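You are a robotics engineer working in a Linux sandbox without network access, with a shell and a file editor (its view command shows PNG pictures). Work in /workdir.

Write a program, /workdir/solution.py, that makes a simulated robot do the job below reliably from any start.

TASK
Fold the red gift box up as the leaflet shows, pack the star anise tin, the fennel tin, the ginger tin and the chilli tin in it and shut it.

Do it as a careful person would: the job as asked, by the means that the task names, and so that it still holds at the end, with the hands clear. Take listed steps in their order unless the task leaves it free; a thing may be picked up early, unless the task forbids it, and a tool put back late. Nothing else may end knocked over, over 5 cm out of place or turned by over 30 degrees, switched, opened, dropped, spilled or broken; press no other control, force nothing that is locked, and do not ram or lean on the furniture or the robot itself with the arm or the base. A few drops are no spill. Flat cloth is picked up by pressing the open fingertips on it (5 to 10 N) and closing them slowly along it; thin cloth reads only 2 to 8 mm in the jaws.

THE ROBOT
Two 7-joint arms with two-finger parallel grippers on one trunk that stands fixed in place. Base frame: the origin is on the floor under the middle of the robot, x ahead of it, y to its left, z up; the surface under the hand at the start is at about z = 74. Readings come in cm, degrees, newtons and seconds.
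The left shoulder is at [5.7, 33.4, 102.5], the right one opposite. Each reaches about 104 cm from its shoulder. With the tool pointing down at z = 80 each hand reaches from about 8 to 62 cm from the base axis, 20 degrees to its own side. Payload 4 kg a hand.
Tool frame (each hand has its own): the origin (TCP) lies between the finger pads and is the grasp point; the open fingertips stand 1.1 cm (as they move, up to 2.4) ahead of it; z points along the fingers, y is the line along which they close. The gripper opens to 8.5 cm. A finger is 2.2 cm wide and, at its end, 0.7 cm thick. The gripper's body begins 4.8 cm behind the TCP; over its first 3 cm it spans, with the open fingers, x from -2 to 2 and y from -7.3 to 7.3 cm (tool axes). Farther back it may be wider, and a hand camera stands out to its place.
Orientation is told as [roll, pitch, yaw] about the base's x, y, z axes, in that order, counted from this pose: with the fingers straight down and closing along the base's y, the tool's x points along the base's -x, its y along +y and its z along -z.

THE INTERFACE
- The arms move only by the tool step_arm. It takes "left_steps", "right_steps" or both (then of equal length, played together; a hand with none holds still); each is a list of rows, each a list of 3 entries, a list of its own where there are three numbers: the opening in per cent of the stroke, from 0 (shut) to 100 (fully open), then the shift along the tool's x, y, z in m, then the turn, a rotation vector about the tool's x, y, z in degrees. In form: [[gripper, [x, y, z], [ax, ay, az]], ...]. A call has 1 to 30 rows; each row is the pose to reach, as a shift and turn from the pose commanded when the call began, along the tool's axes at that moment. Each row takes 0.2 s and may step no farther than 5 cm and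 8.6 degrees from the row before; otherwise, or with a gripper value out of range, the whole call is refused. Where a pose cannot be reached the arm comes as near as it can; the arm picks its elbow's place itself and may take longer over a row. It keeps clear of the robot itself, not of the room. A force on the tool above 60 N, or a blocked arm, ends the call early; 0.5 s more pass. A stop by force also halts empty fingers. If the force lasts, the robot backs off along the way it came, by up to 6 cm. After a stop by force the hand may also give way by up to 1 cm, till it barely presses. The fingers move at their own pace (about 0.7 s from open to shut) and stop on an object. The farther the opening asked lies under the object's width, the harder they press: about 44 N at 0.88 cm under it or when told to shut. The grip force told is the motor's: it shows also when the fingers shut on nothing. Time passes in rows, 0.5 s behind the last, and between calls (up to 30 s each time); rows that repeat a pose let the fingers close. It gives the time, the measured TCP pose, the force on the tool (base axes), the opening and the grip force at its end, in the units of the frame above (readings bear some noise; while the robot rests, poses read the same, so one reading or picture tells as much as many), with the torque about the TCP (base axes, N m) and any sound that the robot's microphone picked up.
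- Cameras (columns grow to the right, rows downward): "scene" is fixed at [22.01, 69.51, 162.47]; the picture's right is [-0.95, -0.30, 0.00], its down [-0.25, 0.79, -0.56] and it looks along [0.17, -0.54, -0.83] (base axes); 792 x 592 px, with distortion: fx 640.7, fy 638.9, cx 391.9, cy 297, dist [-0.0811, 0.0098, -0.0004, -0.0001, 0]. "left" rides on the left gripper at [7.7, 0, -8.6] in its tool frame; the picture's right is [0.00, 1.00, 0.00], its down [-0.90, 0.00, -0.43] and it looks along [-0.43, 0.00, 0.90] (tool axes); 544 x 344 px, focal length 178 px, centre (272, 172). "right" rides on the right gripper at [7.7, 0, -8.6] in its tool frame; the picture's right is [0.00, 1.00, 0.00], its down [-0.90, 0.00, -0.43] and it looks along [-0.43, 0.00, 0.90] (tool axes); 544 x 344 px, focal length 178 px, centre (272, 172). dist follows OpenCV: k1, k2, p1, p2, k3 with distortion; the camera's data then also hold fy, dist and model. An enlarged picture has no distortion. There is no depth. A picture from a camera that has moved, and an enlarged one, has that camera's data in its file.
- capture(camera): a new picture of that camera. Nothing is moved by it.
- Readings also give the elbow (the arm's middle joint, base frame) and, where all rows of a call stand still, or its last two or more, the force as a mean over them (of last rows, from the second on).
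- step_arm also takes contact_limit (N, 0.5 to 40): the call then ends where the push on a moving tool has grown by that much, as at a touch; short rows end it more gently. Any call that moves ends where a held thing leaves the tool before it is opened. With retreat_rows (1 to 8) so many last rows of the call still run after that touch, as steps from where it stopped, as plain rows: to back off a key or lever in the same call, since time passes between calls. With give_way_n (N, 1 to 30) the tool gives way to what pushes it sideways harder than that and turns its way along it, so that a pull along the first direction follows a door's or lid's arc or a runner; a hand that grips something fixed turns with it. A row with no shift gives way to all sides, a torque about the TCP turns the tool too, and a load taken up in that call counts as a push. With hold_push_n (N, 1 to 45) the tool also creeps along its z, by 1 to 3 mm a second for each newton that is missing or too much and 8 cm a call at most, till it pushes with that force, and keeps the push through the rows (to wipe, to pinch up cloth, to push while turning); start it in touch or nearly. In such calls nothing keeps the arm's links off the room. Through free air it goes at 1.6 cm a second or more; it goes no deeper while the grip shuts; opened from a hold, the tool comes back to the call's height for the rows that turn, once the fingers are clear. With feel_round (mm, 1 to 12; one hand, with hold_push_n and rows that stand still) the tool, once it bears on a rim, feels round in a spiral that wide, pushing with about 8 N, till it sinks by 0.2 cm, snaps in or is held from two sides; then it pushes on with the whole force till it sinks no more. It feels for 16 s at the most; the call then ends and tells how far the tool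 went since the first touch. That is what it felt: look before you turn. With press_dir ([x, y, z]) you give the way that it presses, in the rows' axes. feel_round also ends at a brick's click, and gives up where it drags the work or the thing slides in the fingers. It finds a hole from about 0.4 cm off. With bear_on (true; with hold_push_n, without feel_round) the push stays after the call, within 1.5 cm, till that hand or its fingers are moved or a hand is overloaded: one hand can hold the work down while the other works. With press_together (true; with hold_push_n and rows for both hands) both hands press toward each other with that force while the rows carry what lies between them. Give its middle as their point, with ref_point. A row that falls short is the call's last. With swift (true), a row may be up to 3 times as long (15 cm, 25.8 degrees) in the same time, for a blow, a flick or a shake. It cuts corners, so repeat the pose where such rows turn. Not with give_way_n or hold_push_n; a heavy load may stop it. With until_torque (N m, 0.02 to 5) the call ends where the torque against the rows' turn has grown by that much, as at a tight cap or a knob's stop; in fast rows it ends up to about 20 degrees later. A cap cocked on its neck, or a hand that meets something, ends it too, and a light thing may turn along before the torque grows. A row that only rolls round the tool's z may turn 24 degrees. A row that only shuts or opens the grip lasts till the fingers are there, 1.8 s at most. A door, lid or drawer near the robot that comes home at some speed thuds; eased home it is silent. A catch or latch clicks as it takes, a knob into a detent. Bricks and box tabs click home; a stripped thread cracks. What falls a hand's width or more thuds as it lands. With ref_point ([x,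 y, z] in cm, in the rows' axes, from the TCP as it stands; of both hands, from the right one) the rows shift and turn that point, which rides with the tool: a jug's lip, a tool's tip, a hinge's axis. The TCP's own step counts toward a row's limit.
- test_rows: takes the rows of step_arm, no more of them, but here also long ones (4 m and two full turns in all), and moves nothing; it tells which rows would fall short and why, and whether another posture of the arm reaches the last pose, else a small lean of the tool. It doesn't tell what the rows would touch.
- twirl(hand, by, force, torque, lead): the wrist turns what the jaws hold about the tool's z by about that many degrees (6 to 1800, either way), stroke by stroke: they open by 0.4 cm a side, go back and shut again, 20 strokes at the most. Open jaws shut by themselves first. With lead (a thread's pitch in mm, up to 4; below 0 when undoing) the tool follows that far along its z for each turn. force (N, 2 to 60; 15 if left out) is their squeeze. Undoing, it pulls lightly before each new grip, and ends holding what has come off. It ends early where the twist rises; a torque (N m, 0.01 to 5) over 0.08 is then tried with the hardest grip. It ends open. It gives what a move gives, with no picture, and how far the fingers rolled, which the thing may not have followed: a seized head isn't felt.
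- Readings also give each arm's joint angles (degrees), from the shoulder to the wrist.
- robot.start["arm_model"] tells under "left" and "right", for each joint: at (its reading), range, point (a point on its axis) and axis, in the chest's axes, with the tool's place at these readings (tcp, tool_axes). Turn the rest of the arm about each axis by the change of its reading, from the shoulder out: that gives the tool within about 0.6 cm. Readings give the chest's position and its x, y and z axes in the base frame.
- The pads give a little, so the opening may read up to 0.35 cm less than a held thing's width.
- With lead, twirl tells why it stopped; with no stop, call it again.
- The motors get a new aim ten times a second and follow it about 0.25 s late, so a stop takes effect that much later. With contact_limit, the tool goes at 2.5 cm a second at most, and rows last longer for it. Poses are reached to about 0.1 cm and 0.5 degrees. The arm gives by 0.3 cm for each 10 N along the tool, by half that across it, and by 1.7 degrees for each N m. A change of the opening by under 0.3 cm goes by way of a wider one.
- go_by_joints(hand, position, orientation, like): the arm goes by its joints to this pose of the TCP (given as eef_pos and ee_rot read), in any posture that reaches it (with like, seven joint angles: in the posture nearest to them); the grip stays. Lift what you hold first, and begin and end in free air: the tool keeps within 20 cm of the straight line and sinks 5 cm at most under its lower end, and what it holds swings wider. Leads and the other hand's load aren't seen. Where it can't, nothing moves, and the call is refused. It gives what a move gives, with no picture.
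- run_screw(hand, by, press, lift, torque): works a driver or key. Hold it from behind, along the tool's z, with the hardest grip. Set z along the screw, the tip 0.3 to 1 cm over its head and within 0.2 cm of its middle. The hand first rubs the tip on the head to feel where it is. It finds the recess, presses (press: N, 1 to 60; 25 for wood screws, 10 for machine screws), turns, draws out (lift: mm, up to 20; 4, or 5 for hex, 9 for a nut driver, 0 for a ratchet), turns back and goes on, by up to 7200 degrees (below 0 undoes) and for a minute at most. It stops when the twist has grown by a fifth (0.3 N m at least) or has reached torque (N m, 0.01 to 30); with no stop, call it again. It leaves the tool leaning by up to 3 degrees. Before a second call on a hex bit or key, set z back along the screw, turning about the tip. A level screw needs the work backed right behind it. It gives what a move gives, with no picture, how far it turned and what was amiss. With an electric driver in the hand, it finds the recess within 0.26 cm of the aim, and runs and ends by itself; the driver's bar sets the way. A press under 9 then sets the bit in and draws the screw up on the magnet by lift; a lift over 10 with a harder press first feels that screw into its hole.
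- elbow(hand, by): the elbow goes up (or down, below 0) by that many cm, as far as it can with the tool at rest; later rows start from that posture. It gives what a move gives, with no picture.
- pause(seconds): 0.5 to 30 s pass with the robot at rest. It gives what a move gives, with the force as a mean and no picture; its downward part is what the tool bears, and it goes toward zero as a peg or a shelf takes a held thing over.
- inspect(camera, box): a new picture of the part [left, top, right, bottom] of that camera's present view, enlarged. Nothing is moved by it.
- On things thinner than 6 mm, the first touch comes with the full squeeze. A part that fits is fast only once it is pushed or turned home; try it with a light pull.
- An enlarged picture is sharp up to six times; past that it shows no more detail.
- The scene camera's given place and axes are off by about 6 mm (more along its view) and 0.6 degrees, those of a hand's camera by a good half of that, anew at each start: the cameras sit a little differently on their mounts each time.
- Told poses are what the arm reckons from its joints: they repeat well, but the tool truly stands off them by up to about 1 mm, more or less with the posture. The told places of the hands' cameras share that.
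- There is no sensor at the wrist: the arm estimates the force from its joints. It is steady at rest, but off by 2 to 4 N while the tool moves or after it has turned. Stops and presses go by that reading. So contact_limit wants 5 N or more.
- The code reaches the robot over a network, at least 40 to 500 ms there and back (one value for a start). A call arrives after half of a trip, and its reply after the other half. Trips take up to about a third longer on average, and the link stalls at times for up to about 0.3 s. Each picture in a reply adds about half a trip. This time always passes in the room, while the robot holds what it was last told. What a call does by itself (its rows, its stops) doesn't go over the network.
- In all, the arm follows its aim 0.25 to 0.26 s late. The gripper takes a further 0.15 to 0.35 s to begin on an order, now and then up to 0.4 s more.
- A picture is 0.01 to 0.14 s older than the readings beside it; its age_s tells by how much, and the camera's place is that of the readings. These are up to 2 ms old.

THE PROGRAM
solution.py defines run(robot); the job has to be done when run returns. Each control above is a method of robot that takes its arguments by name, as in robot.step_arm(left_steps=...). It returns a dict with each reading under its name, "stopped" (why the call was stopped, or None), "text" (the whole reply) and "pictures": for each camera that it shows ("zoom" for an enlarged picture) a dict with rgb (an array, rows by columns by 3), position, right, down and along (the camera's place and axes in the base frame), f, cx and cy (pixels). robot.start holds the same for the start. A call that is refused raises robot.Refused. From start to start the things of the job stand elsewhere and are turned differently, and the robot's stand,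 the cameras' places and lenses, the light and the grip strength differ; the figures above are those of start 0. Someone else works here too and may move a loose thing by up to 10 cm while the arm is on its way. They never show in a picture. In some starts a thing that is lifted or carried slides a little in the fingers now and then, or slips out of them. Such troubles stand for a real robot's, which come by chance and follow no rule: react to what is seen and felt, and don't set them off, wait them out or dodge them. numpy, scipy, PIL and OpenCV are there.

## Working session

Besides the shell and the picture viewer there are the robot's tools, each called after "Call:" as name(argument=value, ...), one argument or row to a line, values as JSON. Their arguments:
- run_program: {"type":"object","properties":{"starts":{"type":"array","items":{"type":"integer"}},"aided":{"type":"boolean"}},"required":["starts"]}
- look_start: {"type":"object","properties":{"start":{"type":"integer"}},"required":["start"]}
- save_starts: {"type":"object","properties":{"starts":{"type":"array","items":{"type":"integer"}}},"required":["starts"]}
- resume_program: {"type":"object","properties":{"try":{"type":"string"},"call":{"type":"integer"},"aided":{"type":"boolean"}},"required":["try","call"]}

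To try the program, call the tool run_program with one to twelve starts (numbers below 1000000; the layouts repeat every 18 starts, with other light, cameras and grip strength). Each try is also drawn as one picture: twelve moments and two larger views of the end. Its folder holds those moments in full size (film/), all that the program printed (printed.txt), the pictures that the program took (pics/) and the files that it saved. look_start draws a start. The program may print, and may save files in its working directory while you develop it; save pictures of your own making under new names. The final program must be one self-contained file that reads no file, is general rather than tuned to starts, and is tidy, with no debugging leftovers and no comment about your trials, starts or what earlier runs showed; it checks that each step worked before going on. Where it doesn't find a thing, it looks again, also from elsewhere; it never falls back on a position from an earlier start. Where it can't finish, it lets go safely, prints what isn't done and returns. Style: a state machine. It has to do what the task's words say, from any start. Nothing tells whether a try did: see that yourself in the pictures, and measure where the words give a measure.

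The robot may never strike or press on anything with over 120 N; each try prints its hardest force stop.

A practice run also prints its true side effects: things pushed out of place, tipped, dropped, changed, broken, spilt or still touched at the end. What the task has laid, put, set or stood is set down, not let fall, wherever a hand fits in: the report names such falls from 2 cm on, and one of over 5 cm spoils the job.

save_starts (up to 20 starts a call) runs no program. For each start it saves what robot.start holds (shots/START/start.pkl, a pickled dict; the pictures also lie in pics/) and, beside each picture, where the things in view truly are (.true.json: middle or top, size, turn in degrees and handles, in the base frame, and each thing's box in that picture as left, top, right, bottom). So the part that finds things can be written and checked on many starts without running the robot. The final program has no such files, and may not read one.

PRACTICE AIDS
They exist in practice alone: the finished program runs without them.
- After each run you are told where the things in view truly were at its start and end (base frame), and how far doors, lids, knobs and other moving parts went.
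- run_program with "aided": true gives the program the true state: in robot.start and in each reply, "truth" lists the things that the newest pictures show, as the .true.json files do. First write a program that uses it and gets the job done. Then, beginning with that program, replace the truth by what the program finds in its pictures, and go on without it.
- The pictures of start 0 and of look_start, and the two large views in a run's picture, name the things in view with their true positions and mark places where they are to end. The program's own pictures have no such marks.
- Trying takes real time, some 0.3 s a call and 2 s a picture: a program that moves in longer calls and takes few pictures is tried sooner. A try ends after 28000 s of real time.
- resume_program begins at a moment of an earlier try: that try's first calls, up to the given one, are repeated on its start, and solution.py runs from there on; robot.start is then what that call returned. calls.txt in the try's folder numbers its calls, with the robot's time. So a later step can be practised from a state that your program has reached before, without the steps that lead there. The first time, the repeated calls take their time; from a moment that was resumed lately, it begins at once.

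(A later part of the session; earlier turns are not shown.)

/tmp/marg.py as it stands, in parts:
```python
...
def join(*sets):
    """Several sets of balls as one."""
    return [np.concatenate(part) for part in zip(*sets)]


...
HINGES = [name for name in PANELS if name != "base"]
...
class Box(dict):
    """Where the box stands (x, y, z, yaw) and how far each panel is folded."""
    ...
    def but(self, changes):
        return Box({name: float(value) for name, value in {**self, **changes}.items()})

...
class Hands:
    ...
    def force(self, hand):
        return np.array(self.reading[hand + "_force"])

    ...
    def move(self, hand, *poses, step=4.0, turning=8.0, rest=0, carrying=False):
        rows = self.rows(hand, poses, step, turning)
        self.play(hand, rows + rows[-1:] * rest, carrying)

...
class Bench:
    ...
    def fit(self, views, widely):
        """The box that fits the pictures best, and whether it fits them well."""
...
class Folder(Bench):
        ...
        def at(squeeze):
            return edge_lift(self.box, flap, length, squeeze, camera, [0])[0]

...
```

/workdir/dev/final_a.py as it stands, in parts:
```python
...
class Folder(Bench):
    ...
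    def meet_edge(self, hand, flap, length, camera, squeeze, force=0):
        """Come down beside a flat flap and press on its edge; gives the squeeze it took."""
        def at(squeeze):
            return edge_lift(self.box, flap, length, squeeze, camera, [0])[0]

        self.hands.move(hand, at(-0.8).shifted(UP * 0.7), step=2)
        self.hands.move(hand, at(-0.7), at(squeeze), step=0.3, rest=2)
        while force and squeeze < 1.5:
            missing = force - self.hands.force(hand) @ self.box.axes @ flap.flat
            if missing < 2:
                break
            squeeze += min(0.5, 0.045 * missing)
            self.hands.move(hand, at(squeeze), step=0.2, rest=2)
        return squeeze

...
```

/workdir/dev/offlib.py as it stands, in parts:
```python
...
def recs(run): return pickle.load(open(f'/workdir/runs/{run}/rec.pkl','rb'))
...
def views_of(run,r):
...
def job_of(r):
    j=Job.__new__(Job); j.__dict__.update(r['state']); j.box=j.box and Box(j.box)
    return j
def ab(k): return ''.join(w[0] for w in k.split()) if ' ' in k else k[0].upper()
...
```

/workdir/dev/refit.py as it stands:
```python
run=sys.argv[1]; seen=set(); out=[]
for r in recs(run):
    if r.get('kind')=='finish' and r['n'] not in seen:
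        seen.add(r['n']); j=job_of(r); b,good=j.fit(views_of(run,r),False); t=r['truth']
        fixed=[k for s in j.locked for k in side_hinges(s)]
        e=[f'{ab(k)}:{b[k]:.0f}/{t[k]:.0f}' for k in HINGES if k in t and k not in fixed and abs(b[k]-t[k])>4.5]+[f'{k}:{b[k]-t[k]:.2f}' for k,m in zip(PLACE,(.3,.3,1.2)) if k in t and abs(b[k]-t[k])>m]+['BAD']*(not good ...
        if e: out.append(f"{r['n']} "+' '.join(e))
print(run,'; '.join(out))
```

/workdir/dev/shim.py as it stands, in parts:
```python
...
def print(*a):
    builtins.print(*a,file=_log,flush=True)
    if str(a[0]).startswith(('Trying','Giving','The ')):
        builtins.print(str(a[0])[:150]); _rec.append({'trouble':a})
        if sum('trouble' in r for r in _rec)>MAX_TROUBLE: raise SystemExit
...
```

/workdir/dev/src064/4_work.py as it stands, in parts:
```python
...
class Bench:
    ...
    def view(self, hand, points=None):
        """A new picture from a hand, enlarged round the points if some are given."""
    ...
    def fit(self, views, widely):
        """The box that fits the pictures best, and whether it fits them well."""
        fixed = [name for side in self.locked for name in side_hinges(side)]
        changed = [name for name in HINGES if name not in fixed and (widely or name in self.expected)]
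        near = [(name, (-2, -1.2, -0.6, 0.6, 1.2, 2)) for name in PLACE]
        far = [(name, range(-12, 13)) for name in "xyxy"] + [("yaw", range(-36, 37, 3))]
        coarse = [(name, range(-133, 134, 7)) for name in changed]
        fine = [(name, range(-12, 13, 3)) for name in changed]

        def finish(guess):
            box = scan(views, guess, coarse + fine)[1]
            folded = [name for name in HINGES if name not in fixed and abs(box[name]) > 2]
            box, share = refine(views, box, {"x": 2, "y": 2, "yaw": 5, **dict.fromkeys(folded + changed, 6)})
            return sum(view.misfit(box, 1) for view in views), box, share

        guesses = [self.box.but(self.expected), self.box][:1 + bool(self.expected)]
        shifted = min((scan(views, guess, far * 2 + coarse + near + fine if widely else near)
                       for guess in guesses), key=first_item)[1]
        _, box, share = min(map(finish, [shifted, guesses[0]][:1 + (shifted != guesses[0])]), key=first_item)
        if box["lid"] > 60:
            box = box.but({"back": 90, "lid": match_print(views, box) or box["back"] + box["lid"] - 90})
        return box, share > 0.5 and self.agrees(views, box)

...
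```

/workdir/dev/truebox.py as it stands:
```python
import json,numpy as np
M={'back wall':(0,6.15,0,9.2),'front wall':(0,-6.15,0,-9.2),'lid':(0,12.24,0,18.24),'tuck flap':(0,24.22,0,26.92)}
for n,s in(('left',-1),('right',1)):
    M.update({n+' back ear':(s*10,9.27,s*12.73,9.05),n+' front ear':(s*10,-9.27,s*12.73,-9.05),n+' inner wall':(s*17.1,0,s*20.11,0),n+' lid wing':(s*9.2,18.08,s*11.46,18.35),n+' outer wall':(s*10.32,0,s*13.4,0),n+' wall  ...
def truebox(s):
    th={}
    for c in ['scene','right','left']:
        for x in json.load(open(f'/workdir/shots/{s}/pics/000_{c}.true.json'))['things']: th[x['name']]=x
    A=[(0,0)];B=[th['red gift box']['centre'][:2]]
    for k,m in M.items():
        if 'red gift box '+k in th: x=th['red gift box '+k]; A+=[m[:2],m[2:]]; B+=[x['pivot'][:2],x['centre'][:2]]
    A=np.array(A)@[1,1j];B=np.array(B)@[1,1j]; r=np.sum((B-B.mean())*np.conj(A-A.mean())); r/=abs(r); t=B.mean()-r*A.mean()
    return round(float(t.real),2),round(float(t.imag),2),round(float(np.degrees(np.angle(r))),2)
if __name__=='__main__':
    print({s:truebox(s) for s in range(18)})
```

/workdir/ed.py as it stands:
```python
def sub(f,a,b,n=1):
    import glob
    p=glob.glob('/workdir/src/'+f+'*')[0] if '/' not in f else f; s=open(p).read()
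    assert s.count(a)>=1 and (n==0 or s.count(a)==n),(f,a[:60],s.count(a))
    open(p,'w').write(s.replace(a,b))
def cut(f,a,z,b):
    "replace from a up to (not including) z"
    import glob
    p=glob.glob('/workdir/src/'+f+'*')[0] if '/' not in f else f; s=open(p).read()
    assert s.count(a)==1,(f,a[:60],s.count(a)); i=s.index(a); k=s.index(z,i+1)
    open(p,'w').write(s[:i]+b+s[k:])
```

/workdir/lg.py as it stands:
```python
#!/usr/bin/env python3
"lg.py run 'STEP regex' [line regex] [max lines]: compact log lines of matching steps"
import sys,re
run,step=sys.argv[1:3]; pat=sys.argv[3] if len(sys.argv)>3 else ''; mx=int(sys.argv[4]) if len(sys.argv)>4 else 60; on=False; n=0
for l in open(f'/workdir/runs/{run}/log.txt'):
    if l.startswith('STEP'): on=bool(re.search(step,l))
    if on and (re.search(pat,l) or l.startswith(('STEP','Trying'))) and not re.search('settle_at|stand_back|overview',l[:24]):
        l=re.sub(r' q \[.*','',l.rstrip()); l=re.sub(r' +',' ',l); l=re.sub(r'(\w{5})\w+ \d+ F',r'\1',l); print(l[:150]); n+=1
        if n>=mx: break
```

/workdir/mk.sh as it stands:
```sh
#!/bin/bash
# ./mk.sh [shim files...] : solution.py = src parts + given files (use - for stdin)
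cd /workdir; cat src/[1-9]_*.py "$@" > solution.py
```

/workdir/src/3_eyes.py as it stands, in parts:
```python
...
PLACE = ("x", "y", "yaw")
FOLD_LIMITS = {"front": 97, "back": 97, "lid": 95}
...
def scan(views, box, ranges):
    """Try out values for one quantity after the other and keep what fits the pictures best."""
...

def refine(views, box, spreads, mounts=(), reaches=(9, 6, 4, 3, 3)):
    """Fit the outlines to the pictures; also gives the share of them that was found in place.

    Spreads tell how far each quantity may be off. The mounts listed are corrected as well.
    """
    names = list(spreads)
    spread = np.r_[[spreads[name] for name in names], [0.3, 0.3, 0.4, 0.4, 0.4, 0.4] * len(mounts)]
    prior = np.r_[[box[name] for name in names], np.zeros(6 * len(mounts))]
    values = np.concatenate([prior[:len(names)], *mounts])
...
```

```bash
cd /workdir && ./lg.py 068_start116 'FRONT_EDGE' '' 80 | cut -c1-110; cat dev/front.py | cut -c1-200
```

```text
STEP FRONT_EDGE call 27 t 76.7
 . 28 s l appro [ 3 3 -3] w 0.0 31.7 x=49.9 y=16.7 yaw=26.8 
 . 29 s r appro [ 1 -3 5] w 0.0 33.7 x=49.9 y=16.7 yaw=26.8 
 approach 31 share 0.60 miss 207/103204 err [-0.05 0.03 0.04] |
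 . 32 s l hold 1029 F [ 3 2 -2] w 0.0 31.6 x=49.9 y=16.7 yaw=26.8 
 . 33 s l press 458 F [-8 6 34] w 0.0 33.5 x=49.9 y=16.7 yaw=26.8 
 . 34 s l press 458 F [-6 5 38] w 0.0 33.6 x=49.9 y=16.7 yaw=26.8 
 . 35 s l press 458 F [-3 4 38] w 0.0 33.7 x=49.9 y=16.7 yaw=26.8 
 . 36 s r meet_ [ 2 -2 6] w 0.0 33.6 x=49.9 y=16.7 yaw=26.8 
 . 37 s r meet_ [ 4 -11 6] w 0.0 34.6 x=49.9 y=16.7 yaw=26.8 
 . 38 s r meet_ [ 4 -13 7] w 0.0 33.8 x=49.9 y=16.7 yaw=26.8 
 . 39 s r meet_ [ 6 -13 7] w 0.0 33.8 x=49.9 y=16.7 yaw=26.8 
 . 40 s r lift_ [ 2 -2 4] w 0.0 33.6 x=49.9 y=16.7 yaw=26.8 
 . 41 s r lift_ [ 1 -2 6] w 0.0 33.5 x=49.9 y=16.7 yaw=26.8 
 . 42 s r lift_ [ 1 -3 5] w 0.0 33.3 x=49.9 y=16.7 yaw=26.8 
 . 43 s r lift_ [ 2 -3 5] w 0.0 34.5 x=49.9 y=16.7 yaw=26.8 
 . 44 s r lift_ [ 2 -3 4] w 0.0 33.6 x=49.9 y=16.7 yaw=26.8 
 . 45 s l lift_ [ 3 2 -2] w 0.0 31.7 x=49.8 y=16.7 yaw=26.8 
 finish 51 share 0.79 miss 153/137391 err [-0.06 0.17 -0.09] | x=49.8 y=16.7 yaw=26.8
 finish 51 share 0.79 miss 153/137465 err [-0.06 0.17 -0.09] | x=49.8 y=16.7 yaw=26.8
STEP FRONT_EDGE call 51 t 146.3
 . 52 s l appro [ 4 3 -3] w 0.0 31.7 x=49.8 y=16.7 yaw=26.8 
 . 53 s r appro [ 2 -3 6] w 0.0 33.6 x=49.8 y=16.7 yaw=26.8 
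 . 54 s r appro [ 2 -4 6] w 0.0 33.7 x=49.8 y=16.7 yaw=26.8 
 approach 56 share 0.59 miss 204/103505 err [-0.01 0.08 0.03] |
 . 57 s l hold 1029 F [ 2 1 -2] w 0.0 32.6 x=49.8 y=16.7 yaw=26.8 
 . 58 s l press 458 F [-6 3 34] w 0.0 33.8 x=49.8 y=16.7 yaw=26.8 
 . 59 s l press 458 F [-6 4 38] w 0.0 34.2 x=49.8 y=16.7 yaw=26.8 
 . 60 s l press 458 F [-4 5 39] w 0.0 33.8 x=49.8 y=16.7 yaw=26.8 
 . 61 s r meet_ [ 3 -3 6] w 0.0 33.4 x=49.8 y=16.7 yaw=26.8 
 . 62 s r meet_ [ 5 -10 5] w 0.0 34.5 x=49.8 y=16.7 yaw=26.8 
 . 63 s r meet_ [ 6 -13 6] w 0.0 33.7 x=49.8 y=16.7 yaw=26.8 
 . 64 s r meet_ [ 6 -14 6] w 0.0 33.9 x=49.8 y=16.7 yaw=26.8 
 . 65 s r lift_ [ 3 -4 3] w 0.0 33.3 x=49.8 y=16.7 yaw=26.8 
 . 66 s r lift_ [ 2 -4 4] w 0.0 34.3 x=49.8 y=16.7 yaw=26.8 
 . 67 s r lift_ [ 2 -3 5] w 0.0 32.6 x=49.8 y=16.7 yaw=26.8 
 . 68 s r lift_ [ 4 -4 4] w 0.0 33.8 x=49.9 y=16.7 yaw=26.8 
 . 69 s r lift_ [ 3 -3 3] w 0.0 33.7 x=49.9 y=16.7 yaw=26.8 
 . 70 s l lift_ [ 3 2 -1] w 0.0 31.7 x=49.7 y=16.8 yaw=26.8 
 finish 75 share 0.83 miss 163/139460 err [-0.05 0.07 -0.12] | x=49.7 y=16.8 yaw=26.8
 finish 75 share 0.83 miss 163/139495 err [-0.05 0.07 -0.12] | x=49.7 y=16.8 yaw=26.8
STEP FRONT_EDGE call 75 t 214.1
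 . 76 s l appro [ 3 2 -2] w 0.0 31.8 x=49.7 y=16.8 yaw=26.8 
 . 77 s r appro [ 3 -4 5] w 0.0 33.8 x=49.7 y=16.8 yaw=26.8 
 . 78 s r appro [ 2 -3 5] w 0.0 33.3 x=49.7 y=16.8 yaw=26.8 
 approach 80 share 0.65 miss 208/103276 err [ 0.01 -0.03 0.01] |
 . 81 s l hold 1029 F [ 3 3 -2] w 0.0 31.5 x=49.7 y=16.8 yaw=26.8 
 . 82 s l press 458 F [-8 5 35] w 0.0 34.1 x=49.7 y=16.8 yaw=26.8 
 . 83 s l press 458 F [-6 4 38] w 0.0 33.5 x=49.7 y=16.8 yaw=26.8 
 . 84 s l press 458 F [-4 3 39] w 0.0 33.7 x=49.7 y=16.8 yaw=26.8 
 . 85 s r meet_ [ 2 -3 4] w 0.0 33.2 x=49.7 y=16.8 yaw=26.8 
 . 86 s r meet_ [ 5 -9 8] w 0.0 34.4 x=49.7 y=16.8 yaw=26.8 
 . 87 s r meet_ [ 7 -11 8] w 0.0 33.8 x=49.7 y=16.8 yaw=26.8 
 . 88 s r meet_ [ 7 -13 8] w 0.0 33.9 x=49.7 y=16.8 yaw=26.8 
 . 89 s r lift_ [ 5 -14 8] w 0.0 34.3 F=43 x=49.8 y=16.8 yaw=26.8 
 . 90 s r lift_ [1 0 4] w 0.0 33.5 F=17 x=49.8 y=16.8 yaw=26.8 
 . 91 s r lift_ [ 2 -4 6] w 0.0 34.0 F=17 x=49.8 y=16.8 yaw=26.8 
 . 92 s r lift_ [ 5 -8 4] w 0.0 34.1 F=98 x=49.8 y=16.8 yaw=26.8 
 . 93 s r lift_ [ 3 -2 4] w 0.0 33.3 F=49 x=49.8 y=16.8 yaw=26.8 
 . 94 s l lift_ [ 3 2 -3] w 0.0 31.6 F=49 x=49.6 y=16.8 yaw=26.8 
 finish 99 share 0.81 miss 168/138722 err [-0. 0.12 -0.14] | F=49 x=49.6 y=16.8 yaw=26.8
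def front(pattern):
    st=pickle.load(open('/workdir/shots/0/start.pkl','rb')); A={h[0]:Arm(st,h) for h in HANDS}
    for d in sorted(glob.glob('/workdir/runs/'+pattern),key=lambda d:(d.split('_')[0],int(d.split('start')[1]))):
        txt=open(d+'/log.txt').read()
        for part in txt.split('STEP ')[1:]:
            if not part.startswith('FRONT'): continue
            L=[l for l in part.split('\n') if l.startswith('  . ') and 'settle' not in l and 'stand_back' not in l and 'let_go' not in l]
            P=[l for l in L if ' press ' in l]
            if not P: continue
            p=P[-1]; h=p.split()[3]; q=np.array(eval(p.split(' q ')[1])); F=np.array(re.search(r'F \[(.*?)\]',p)[1].split(),float)
            xy=lambda l:np.array([float(re.search(' '+k+r'=(\S+)',l)[1]) for k in PLACE]); b=Box.flat(*xy(p)); pose=A[h].forward(q)[0]
            last=[l for l in L if ' x=' in l][-1]; mv=b.local(np.r_[xy(last)[:2],74])
            o=[l for l in L[L.index(p):] if l.split()[3]!=h]; oh=o[0].split()[3]
            g=min(gap(join(pose.balls(),A[h].balls(q)),join(A[oh].forward(qq)[0].balls(),A[oh].balls(qq))) for l in o for qq in [np.array(eval(l.split(' q ')[1]))])
            print(d.split('/')[-1][1:].replace('start',''),part[6:10],h,'u%.0f'%b.local(pose.tip())[0],'lean',np.degrees(-pose.axes[:,2]@b.axes)[:2].round().astype(int),'cam',(pose.axes[:,0]@b.axes)[:
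```

```bash
cd /workdir && cat > dev/edge.py <<'E'
import re,glob,sys,numpy as np
for d in sorted(sum((glob.glob('/workdir/runs/'+p+'_*') for p in sys.argv[1:]),[])):
    try: txt=open(d+'/log.txt').read()
    except: continue
    for part in txt.split('STEP ')[1:]:
        if not part.startswith('FRONT_EDGE'): continue
        L=[l for l in part.split('\n') if l.startswith('  . ')]
        M=[i for i,l in enumerate(L) if 'meet_edge' in l]
        if not M: continue
        F=lambda l:np.array(re.search(r'F \[(.*?)\]',l)[1].split(),float)
        P=[l for l in L if ' yaw=' in l]
        g=lambda l,k:float(re.search(' '+k+r'=(\S+)',l)[1])
        y=np.radians(g(P[0],'yaw')); out=np.array([np.sin(y),-np.cos(y),0]); u=np.array([np.cos(y),np.sin(y),0])
        f0,f1=F(L[M[0]]),F(L[M[-1]]); nxt=L[M[-1]+1]; fa=F(nxt)
        ok=re.search(r' F=(\d+)',' '.join(L[M[-1]+1:]+part.split('\n')[-3:]))
        mv=np.array([g(P[-1],'x')-g(P[0],'x'),g(P[-1],'y')-g(P[0],'y'),0])
        s=int(d.split('start')[1])
        print(d.split('/')[-1][:3],s,'L%d'%(s%18),L[M[0]].split()[3],'n',len(M)-1,'base %.0f end %.0f net %.0f side %.0f z %.0f | after %.0f'%(f0@out,f1@out,(f1-f0)@out,(f1-f0)@u,(f1-f0)[2],(fa-f0)@out),'F',ok and ok[1],'slip %.1f'%-(mv@out))
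E
python3 dev/edge.py 063 064 068
```

```text
063 24 L6 r n 5 base -0 end 14 net 14 side 0 z 3 | after 14 F 41 slip -0.2
063 31 L13 r n 3 base 2 end 14 net 13 side 4 z 3 | after 13 F 40 slip -0.0
063 34 L16 r n 4 base 0 end 16 net 16 side -1 z -2 | after 16 F 44 slip -0.2
064 36 L0 r n 3 base 2 end 15 net 12 side 0 z -2 | after 11 F 44 slip -0.3
064 37 L1 r n 2 base -0 end 15 net 15 side 4 z 6 | after 17 F 44 slip -0.2
064 38 L2 r n 3 base 0 end 14 net 14 side 1 z 6 | after 17 F 41 slip -0.1
064 40 L4 r n 4 base 0 end 14 net 14 side 1 z 0 | after 13 F 41 slip -0.3
064 41 L5 r n 4 base 2 end 14 net 13 side 4 z 7 | after 15 F 38 slip -0.2
064 42 L6 r n 8 base -1 end 14 net 15 side 4 z 4 | after 18 F 40 slip -0.1
064 43 L7 r n 4 base 0 end 15 net 15 side 2 z 4 | after 17 F 41 slip -0.2
064 45 L9 r n 3 base -1 end 14 net 15 side 2 z 4 | after 17 F 43 slip -0.1
064 46 L10 r n 3 base 3 end 15 net 12 side -5 z 3 | after 13 F 41 slip 0.1
064 48 L12 r n 4 base 1 end 15 net 14 side -5 z 5 | after 15 F 41 slip 0.1
064 52 L16 r n 3 base 1 end 14 net 13 side -2 z 2 | after 12 F 42 slip -0.1
064 53 L17 r n 4 base -0 end 14 net 15 side 1 z -2 | after 14 F 42 slip -0.1
068 111 L3 r n 4 base 2 end 14 net 13 side -3 z 1 | after 14 F 40 slip -0.0
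068 116 L8 r n 3 base 3 end 14 net 12 side -1 z 1 | after 0 F None slip 0.0
068 116 L8 r n 3 base 4 end 15 net 11 side -2 z 0 | after 1 F None slip 0.1
068 116 L8 r n 3 base 4 end 15 net 11 side -0 z 4 | after 11 F 43 slip 0.0
```

```bash
cd /workdir; sed -n 212,375p src/5_steps.py; echo ...; sed -n '/def shut_lid/,$p' src/5_steps.py; grep -n "scan(" src/*.py dev/mock.py
```

```text
    def fold_side_wall(self, side):
        """Raise the outer wall, roll the inner wall over the ears and click its tabs home."""
        box, hands, helper = self.box, self.hands, OTHER[side]
        out, line = SIGN[side] * U, -0.8 * V
        inner = Flap(line + out * 16.76 + UP * CARD / 2, out, UP)
        holder = box.pose(-3 * out + (0, -0.6, 0.6), leaning(-out, 33, out))
        self.approach((helper, holder.backed(6)), (side, over_edge(box, inner, 6.24, -U)))
        self.expected = {**dict.fromkeys(side_hinges(side), 90), "front": 88, "back": 88}
        self.hold(helper, holder, 35)
        if box[side + " outer"] < 5 and box[side + " top"] + box[side + " inner"] < 10:
            self.meet_edge(side, inner, 6.24, -U, 0.7)
            hands.move(side, *edge_lift(box, inner, 6.24, 0.75, -U, [1, 2, *span(4, 50, 4)]), rest=1)
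            hands.move(side, *edge_lift(box, inner, 6.24, -2.3, -U, [48]), step=0.6)
        self.raise_outer_wall(side, line)

        # The first wall only passes over the ears if the back wall is held upright meanwhile.
        if not self.locked:
            def pinch(angle, opening=0.0):
                ear = min(box[helper + " back ear"], 80)
                return ear_pinch(box, helper, angle, ear, (3.6, 2.8, 76, -1), opening)

            hands.move(helper, holder.backed(9))
            self.travel(helper, pinch(box["back"], 3.0).backed(7))
            hands.move(helper, pinch(box["back"], 3.0), step=1.5)
            self.pinch(helper, "the far back ear")
            hands.move(helper, *map(pinch, span(box["back"], 91, 4)), rest=1)
        self.roll_inner_wall(side, line)
        self.seat_tabs(side, line)
        if not self.locked:
            hands.grip(helper, 3.0)
        self.locked.add(side)
        self.box = box.but(self.expected)
        hands.move(helper, hands.aim[helper].backed(10))

    def raise_outer_wall(self, side, line):
        """Slip under the lifted edge, raise the whole side and bend its upper half inward."""
        out = SIGN[side] * U
        outer = Flap(line + out * SIDE_HINGE + UP * CARD / 2, out, UP)
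        top = Flap(outer.point(90, WALL, 0), out, UP)
        path = [self.side_finger(side, line + out * (SIDE_END + beyond) + UP * height, 10)
                for beyond, height in ((1.5, 4), (0.6, 0.45), (-0.25, 0.45))]
        for angle in (*range(3, 13), *span(13, 90, 5)):
            radius = np.interp(angle, (3, 7, 13), (12.4, 11.6, 8.8))
            lean = np.interp(angle, (3, 7, 13, 45, 90), (10, 32, 50, 50, 35))
            path.append(self.side_finger(side, outer.point(angle, radius), lean))
        for angle in span(90, 150, 4):
            contact = top.point(angle, np.interp(angle, (125, 150), (2, 2.8)),
                                np.interp(angle, (90, 120, 150), (-0.15, 0.6, 0)))
            path.append(self.side_finger(side, contact, np.interp(angle, (90, 150), (35, 5))))
        self.hands.move(side, *path, step=1, rest=1)

    def roll_inner_wall(self, side, line):
        """Push the inner wall over the ears, straddle the ridge and squeeze the wall together."""
        box, hands, out = self.box, self.hands, SIGN[side] * U
        ridge = Flap(line + out * EAR_HINGE + UP * 6.3, out, UP)

        def over(angle, radius, lean, opening=0.0, roll=90):
            contact = ridge.point(angle, radius, -np.interp(angle, (90, 180, 270), (0.47, 0.62, 0.5)))
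            return self.side_finger(side, contact, lean, roll, opening,
                                    np.interp(angle, (160, 200), (0.75, 0)))

        def squeeze(angle):
            radius = np.interp(angle, (205, 250), (4.3, 5.2))
            opening = np.interp(angle, (185, 215), (1.25, 0.65)) + swing(radius, 0.55, angle - 180)
            return over(angle, radius, np.interp(angle, (200, 250), (12, -3)), opening)

        hands.move(side, *(over(150, 2.8, 5, roll=roll) for roll in span(0, 90, 7.5)), rest=1)
        hands.move(side, *(over(*key) for key in np.linspace((150, 2.8, 5), (180, 2, -4), 7)),
                   *(over(angle, 2, -4) for angle in span(184, 200, 4)), rest=1)
        hands.move(side, *(over(*key) for key in np.linspace((200, 2, -4, 0), (180, 3.15, -8, 2.8), 8)),
                   *(over(*key) for key in np.linspace((180, 3.3, -8, 3.15), (180, 4.3, -8, 5.6), 8)),
                   rest=2)
        hands.move(side, over(185, 4.3, 12, 5.6), turning=3)
        hands.move(side, *map(squeeze, span(185, 225, 3.7)), rest=2)
        hands.move(side, *map(squeeze, span(225, 252, 2.5)), rest=2)

    def seat_tabs(self, side, line):
        """Rock the squeezed wall till its tabs click into their slots, and press it down."""
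        box, hands, out = self.box, self.hands, SIGN[side] * U
        above = box.pose(line + out * 9.95 + UP * 6.8, tool_axes(-UP, -V))
        for again in range(3):
            if again:
                hands.grip(side, 4.2)
                hands.move(side, above.shifted(-UP * 5.4).opened(4.2), step=1.5)
            opening = 0.0
            hands.grip(side, opening)
            for lean, height in ((5, 1.25), (-3, 1.1)) * 5:
                require(hands.width(side) > 0.7, "the inner wall got away from the fingers")
                if hands.clicks >= 2:
                    break
                if hands.squeeze(side) > 26:
                    opening = 0.58      # under a hard squeeze the layers cannot slide
                u = SIDE_HINGE + CARD / 2 - hands.width(side) / 2 + max(0, -lean) * 0.065
                hands.move(side, box.pose(line + out * u + UP * height, leaning(out, lean, -V), opening),
                           turning=2, rest=2)
            hands.grip(side, 4.2)
            hands.move(side, hands.aim[side].shifted(UP * 7))
            hands.grip(side, 0.0)
            hands.move(side, above)
            hands.press(side, 25, shifts=np.outer(np.sin(np.arange(1, 17) * np.pi / 4), box.axes @ out * 0.35))
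            hands.move(side, above.shifted(UP * 5))
            if hands.clicks >= 2:
                break
        require(hands.clicks, "the tabs did not click")
        hands.clicks = 0

    def base_holder(self, hand):
        out = SIGN[hand] * U
        return self.box.pose(np.array([0, -2.3, CARD]), leaning(out - 0.2 * V, 15, out / 2 - V if hand == "left" else -V))

    def fold_wing(self, side):
        """Push a wing round with one finger, then squeeze it against the lid."""
        box, out = self.box, SIGN[side] * U
        lid = lid_flap(box["back"], SIGN[side] * WING_HINGE)
        along, inward = lid.along(box["lid"]), lid.normal(box["lid"])
        axes = tool_axes(-swing(along, out, 60), along)
        corners = np.array([(x, np.sign(axes[:, 1] @ inward) * y, z) for x in (-HALF_FINGER, HALF_FINGER)
                            for y, z in ((0, 0), (0.75, 0), (1.3, -0.6))]) @ axes.T

        def push(angle):
            wing = Flap(lid.hinge + along * np.interp(angle, (50, 110), (5, 7.4)), out, inward)
            pad = (wing.point(angle, 3.6, -CARD / 2 - (corners @ wing.normal(angle)).max())
                   + inward * np.interp(angle, (0, 20, 50, 95), (0, 1.5, 1.2, 0)))
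            opening = (pad - lid.hinge) @ inward + np.interp(angle, (90, 125), (2, 0.2))
            opening = min(5.2, opening) if angle > 90 else 5.2
            return box.pose(pad - inward * opening / 2, axes, opening)

        first = min(box[side + " wing"] - 18, 50)
        holder = self.base_holder(OTHER[side])
        self.approach((OTHER[side], holder.backed(8)), (side, push(first).backed(7)))
        self.expected = {side + " wing": 89, "lid": box["lid"]}
        self.hold(OTHER[side], holder, 35)
        self.hands.move(side, *map(push, span(first, 165, 6)), step=2, rest=5)
        self.hands.move(side, *map(push, span(165, 70, 8)), push(70).backed(7))
        self.hands.move(OTHER[side], holder.backed(9))

    def crease_tuck(self):
        """Pinch the tuck flap and bend it forward while bending the lid back."""
        box, hands = self.box, self.hands

        def pinch(lid_angle, angle, opening=0.0):
            tuck = tuck_flap(lid_flap(box["back"], 1), lid_angle)
            wrist = swing(U, tuck.along(angle), 65)
            axes = tool_axes(-wrist, np.cross(wrist, tuck.normal(angle)))
            return box.pose(tuck.point(angle, 1.5, 0), axes, opening)

        now, bent, relaxed = (box["lid"], box["tuck"]), (-55, 115), (-27, 57)
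        holder = self.base_holder("left")
        self.approach(("left", holder.backed(8)), ("right", pinch(*now, 5.0).backed(7)))
        self.expected = {"back": 85, "lid": -16, "tuck": 53}
        self.hold("left", holder, 35)
        hands.move("right", pinch(*now, 5.0), step=2)
        self.pinch("right", "the tuck flap")
        hands.move("right", *(pinch(*key) for key in np.linspace(now, bent, 20)), rest=4)
        hands.move("right", *(pinch(*key) for key in np.linspace(bent, relaxed, 10)))
        hands.grip("right", 4.2)
        hands.move("right", hands.aim["right"].backed(8))
        hands.move("left", holder.backed(8))

    def seek_tin(self, name):
        """Find a tin, by its colour, among those that are not packed yet."""
        names = [each for each in TIN_COLOURS if each not in self.packed]
        strays = [tin for tin in self.boxed_tins
                  if not any(self.on_slot(tin, slot) for slot in self.packed.values())]
...
    def shut_lid(self):
        """Push the lid over, squeeze the tuck flap behind the front wall and press the lid home."""
        box, hands = self.box, self.hands
        lid = lid_flap(90, -1)

        def push(angle):
            axes = leaning(V, 10, -U)
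            corners = TIP_CORNERS @ axes.T
            corner = corners[np.argmax(corners @ lid.normal(angle))] * (0, 1, 1)
            return box.pose(lid.point(angle, LID - 1.5) - corner, axes)

        def between(rear, way, opening):
            return box.pose(rear + way * opening / 2, tool_axes(np.cross(U, way), -U), opening)

        def straddle(lid_angle, tuck_angle, behind, ahead):
            rear = lid.point(lid_angle, LID - behind)
            way = tuck_flap(lid, lid_angle).point(tuck_angle, ahead) - rear
            return between(rear, unit(way), np.linalg.norm(way))

        first = min(box["back"] + box["lid"] - 105, 45)
        holder = box.pose(np.array([10.6, -1, 6.3]), leaning(U, 25, U))
        self.approach(("right", holder.backed(5)), ("left", push(first).shifted(UP * 7)))
        self.expected = {"lid": 90, "tuck": 90}
        self.hold("right", holder, 25)
        hands.move("left", *map(push, span(first, 55, 5)), step=2)
        hands.move("left", between(lid.point(55, LID), swing(-V, UP, 5), 0.0),
                   *(straddle(55, 58, 1.5 * f, 2.5 * f) for f in span(0.1, 1, 0.1)), step=0.4, rest=2)
        keys = np.array([(55, 58, 1.5, 2.5), (52, 82, 3, 3.4), (52, 112, 4.5, 3.6),
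                         (62, 112, 4.5, 3.4), (71, 108, 4.5, 3.1)])
        hands.move("left", *(straddle(*key) for a, b in zip(keys, keys[1:])
                             for key in np.linspace(a, b, 8)), rest=1)
        down = [between(lid.point(angle, LID - 4.5), -V, 7.0) for angle in span(72, 92, 3)]
        hands.move("left", *down, turning=3, rest=2)
        hands.move("left", down[-1].shifted(UP * 12))
        hands.move("right", holder.backed(8))

    def press_lid(self):
        """Press down a lid that stands ajar with its flap already tucked in."""
        down = self.box.pose(np.array([0, -3, WALL]), leaning(-U, 10, -V))
        self.approach(("left", down.shifted(UP * 7)))
        self.expected = {"lid": 90}
        self.hands.touch("left", down, 12)
        self.hands.move("left", down.shifted(UP * 9))


src/3_eyes.py:185:def scan(views, box, ranges):
src/4_work.py:139:            box = scan(views, guess, coarse + fine)[1]
src/4_work.py:145:        shifted = min((scan(views, guess, far * 2 + coarse + near + fine if widely else near)
```

```bash
cd /workdir && python3 - <<'E'
from ed import *
cut('3','def scan(views, box, ranges):','def refine(','''def scan(misfit, box, ranges):
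    """Try out values for one quantity after the other and keep what fits the pictures best."""
    least = misfit(box)
    for name, changes in ranges:
        start = box
        for change in changes:
            guess = start.but({name: start[name] + change})
            if name in PLACE or -60 < guess[name] < FOLD_LIMITS.get(name, 135):
                value = misfit(guess)
                if value < least - 8:
                    least, box = value, guess
    return least, box


''')
sub('4','''        near = [(name, (-2, -1.2, -0.6, 0.6, 1.2, 2)) for name in PLACE]
''','''        flaps = [name for name in HINGES if name.endswith(("ear", "wing")) and name not in fixed + changed]
        near = [(name, (-2, -1.2, -0.6, 0.6, 1.2, 2)) for name in PLACE]
''')
sub('4','''        coarse = [(name, range(-133, 134, 7)) for name in changed]
        fine = [(name, range(-12, 13, 3)) for name in changed]

        def finish(guess):
            box = scan(views, guess, coarse + fine)[1]
''','''        coarse, recheck = ([(name, range(-189, 190, 7)) for name in names] for names in (changed, flaps))
        fine = [(name, range(-12, 13, 3)) for name in changed]
        guesses = [self.box.but(self.expected), self.box][:1 + bool(self.expected)]

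        def surprising(name, angle):
            angles, play = [guess[name] for guess in guesses], 25 if name in changed else 5
            return not min(angles) - play < angle < max(angles) + play

        def misfit(box):
            """An angle that the last step does not account for needs clear evidence."""
            return (sum(view.misfit(box) for view in views)
                    + 55 * sum(surprising(name, box[name]) for name in HINGES))

        def finish(guess):
            box = scan(misfit, guess, coarse + fine + recheck)[1]
''')
sub('4','''        guesses = [self.box.but(self.expected), self.box][:1 + bool(self.expected)]
        shifted = min((scan(views, guess,''','''        shifted = min((scan(misfit, guess,''')
sub('5','''        self.hands.move(hand, at(-0.7), at(squeeze), step=0.3, rest=2)
        while force and squeeze < 1.5:
            missing = force - self.hands.force(hand) @ self.box.axes @ flap.flat
''','''        idle = self.hands.force(hand)
        self.hands.move(hand, at(-0.7), at(squeeze), step=0.3, rest=2)
        while force and squeeze < 1.5:
            missing = force - (self.hands.force(hand) - idle) @ self.box.axes @ flap.flat
''')
E
sed -n '/^def scan/,/^def refine/p' src/3_eyes.py; sed -n '/def fit/,/def look/p' src/4_work.py; cat src/[1-9]_*.py dev/offlib.py dev/refit.py > /tmp/refit.py; time (ls runs | grep -E '^06[48]_' | OMP_NUM_THREADS=1 timeout 560 xargs -P 2 -n1 python3 /tmp/refit.py) 2>&1 | cut -c1-260
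```

```text
def scan(misfit, box, ranges):
    """Try out values for one quantity after the other and keep what fits the pictures best."""
    least = misfit(box)
    for name, changes in ranges:
        start = box
        for change in changes:
            guess = start.but({name: start[name] + change})
            if name in PLACE or -60 < guess[name] < FOLD_LIMITS.get(name, 135):
                value = misfit(guess)
                if value < least - 8:
                    least, box = value, guess
    return least, box


def refine(views, box, spreads, mounts=(), reaches=(9, 6, 4, 3, 3)):
    def fit(self, views, widely):
        """The box that fits the pictures best, and whether it fits them well."""
        fixed = [name for side in self.locked for name in side_hinges(side)]
        changed = [name for name in HINGES if name not in fixed and (widely or name in self.expected)]
        flaps = [name for name in HINGES if name.endswith(("ear", "wing")) and name not in fixed + changed]
        near = [(name, (-2, -1.2, -0.6, 0.6, 1.2, 2)) for name in PLACE]
        far = [(name, range(-12, 13)) for name in "xyxy"] + [("yaw", range(-36, 37, 3))]
        coarse, recheck = ([(name, range(-189, 190, 7)) for name in names] for names in (changed, flaps))
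        fine = [(name, range(-12, 13, 3)) for name in changed]
        guesses = [self.box.but(self.expected), self.box][:1 + bool(self.expected)]

        def surprising(name, angle):
            angles, play = [guess[name] for guess in guesses], 25 if name in changed else 5
            return not min(angles) - play < angle < max(angles) + play

        def misfit(box):
            """An angle that the last step does not account for needs clear evidence."""
            return (sum(view.misfit(box) for view in views)
                    + 55 * sum(surprising(name, box[name]) for name in HINGES))

        def finish(guess):
            box = scan(misfit, guess, coarse + fine + recheck)[1]
            folded = [name for name in HINGES if name not in fixed and abs(box[name]) > 2]
            box, share = refine(views, box, {"x": 2, "y": 2, "yaw": 5, **dict.fromkeys(folded + changed, 6)})
            return sum(view.misfit(box, 1) for view in views), box, share

        shifted = min((scan(misfit, guess, far * 2 + coarse + near + fine if widely else near)
                       for guess in guesses), key=first_item)[1]
        _, box, share = min(map(finish, [shifted, guesses[0]][:1 + (shifted != guesses[0])]), key=first_item)
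        if box["lid"] > 60:
            box = box.but({"back": 90, "lid": match_print(views, box) or box["back"] + box["lid"] - 90})
        return box, share > 0.5 and self.agrees(views, box)

    def look(self):
064_start36 
064_start37 
064_start38 
064_start40 
064_start41 
064_start42 
064_start43 
064_start45 
064_start46 
064_start48 
064_start52 
064_start53 
068_start111 71 lfe:105/-42
068_start116 116 lfe:126/-42
real	5m6.070s
user	9m45.938s
sys	0m1.337s
```

```bash
cd /workdir && python3 - <<'E'
from ed import *
sub('4','''and name not in fixed + changed]''','''and name not in fixed]''')
E
cat > dev/wrong.py <<'E'
run=sys.argv[1]; seen=set(); out=[]; n=0
R=recs(run)
for i,r in enumerate(R):
    if r.get('kind')=='finish' and r['n'] not in seen:
        seen.add(r['n']); nx=next((s for s in R[i:] if s.get('kind')=='step'),None)
        if not nx or nx['step'] not in('EAR','WING'): continue
        k=' '.join(nx['args'])+' '+nx['step'].lower(); true=r['got'][k]
        if true>40: continue
        vs=views_of(run,r)
        j=job_of(r); j.box=Box(r['got']).but({k:88}); j.expected={}
        b,good=j.fit(vs,False)
        j=job_of(r); j.box=Box(r['got']); j.expected={k:86}
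        c,good=j.fit(vs,False); n+=1
        if abs(b[k]-true)>6 or abs(c[k]-true)>6: out.append(f"{r['n']} {ab(k)} belief:{b[k]:.0f} failed step:{c[k]:.0f} /{true:.0f}")
print(run,n,'; '.join(out))
E
cat src/[1-9]_*.py dev/offlib.py dev/refit.py > /tmp/refit.py; cat src/[1-9]_*.py dev/offlib.py dev/wrong.py > /tmp/wrong.py; export OMP_NUM_THREADS=1; ls runs | grep -E '^068_' | xargs -P 2 -n1 python3 /tmp/refit.py; time (ls runs | grep -E '^06[48]_' | timeout 500 xargs -P 2 -n1 python3 /tmp/wrong.py) 2>&1 | cut -c1-260
```

```text
068_start111 
068_start116 
064_start36 6 
064_start37 6 
064_start38 6 
064_start40 6 
064_start41 6 
064_start42 6 
064_start43 6 
064_start45 6 
064_start46 6 
064_start48 6 
064_start52 6 
064_start53 6 
068_start111 3 
068_start116 3 
real	4m19.008s
user	7m26.638s
sys	0m1.448s
```

```bash
cd /workdir && export OMP_NUM_THREADS=1; (ls runs | grep -E '^064_' | timeout 560 xargs -P 2 -n1 python3 /tmp/refit.py) 2>&1 | cut -c1-200 | tr '\n' '|'; ./mk.sh && cp solution.py dev/final_b.py && tail -3 solution.py && md5sum solution.py
```

```text
064_start36 |064_start37 |064_start38 |064_start40 |064_start41 |064_start42 |064_start43 |064_start45 |064_start46 |064_start48 |064_start52 |064_start53 |
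def run(robot):
    Job(robot).run()
93e7ee8ce1524e96787f44c8fbe3c99b  solution.py
```

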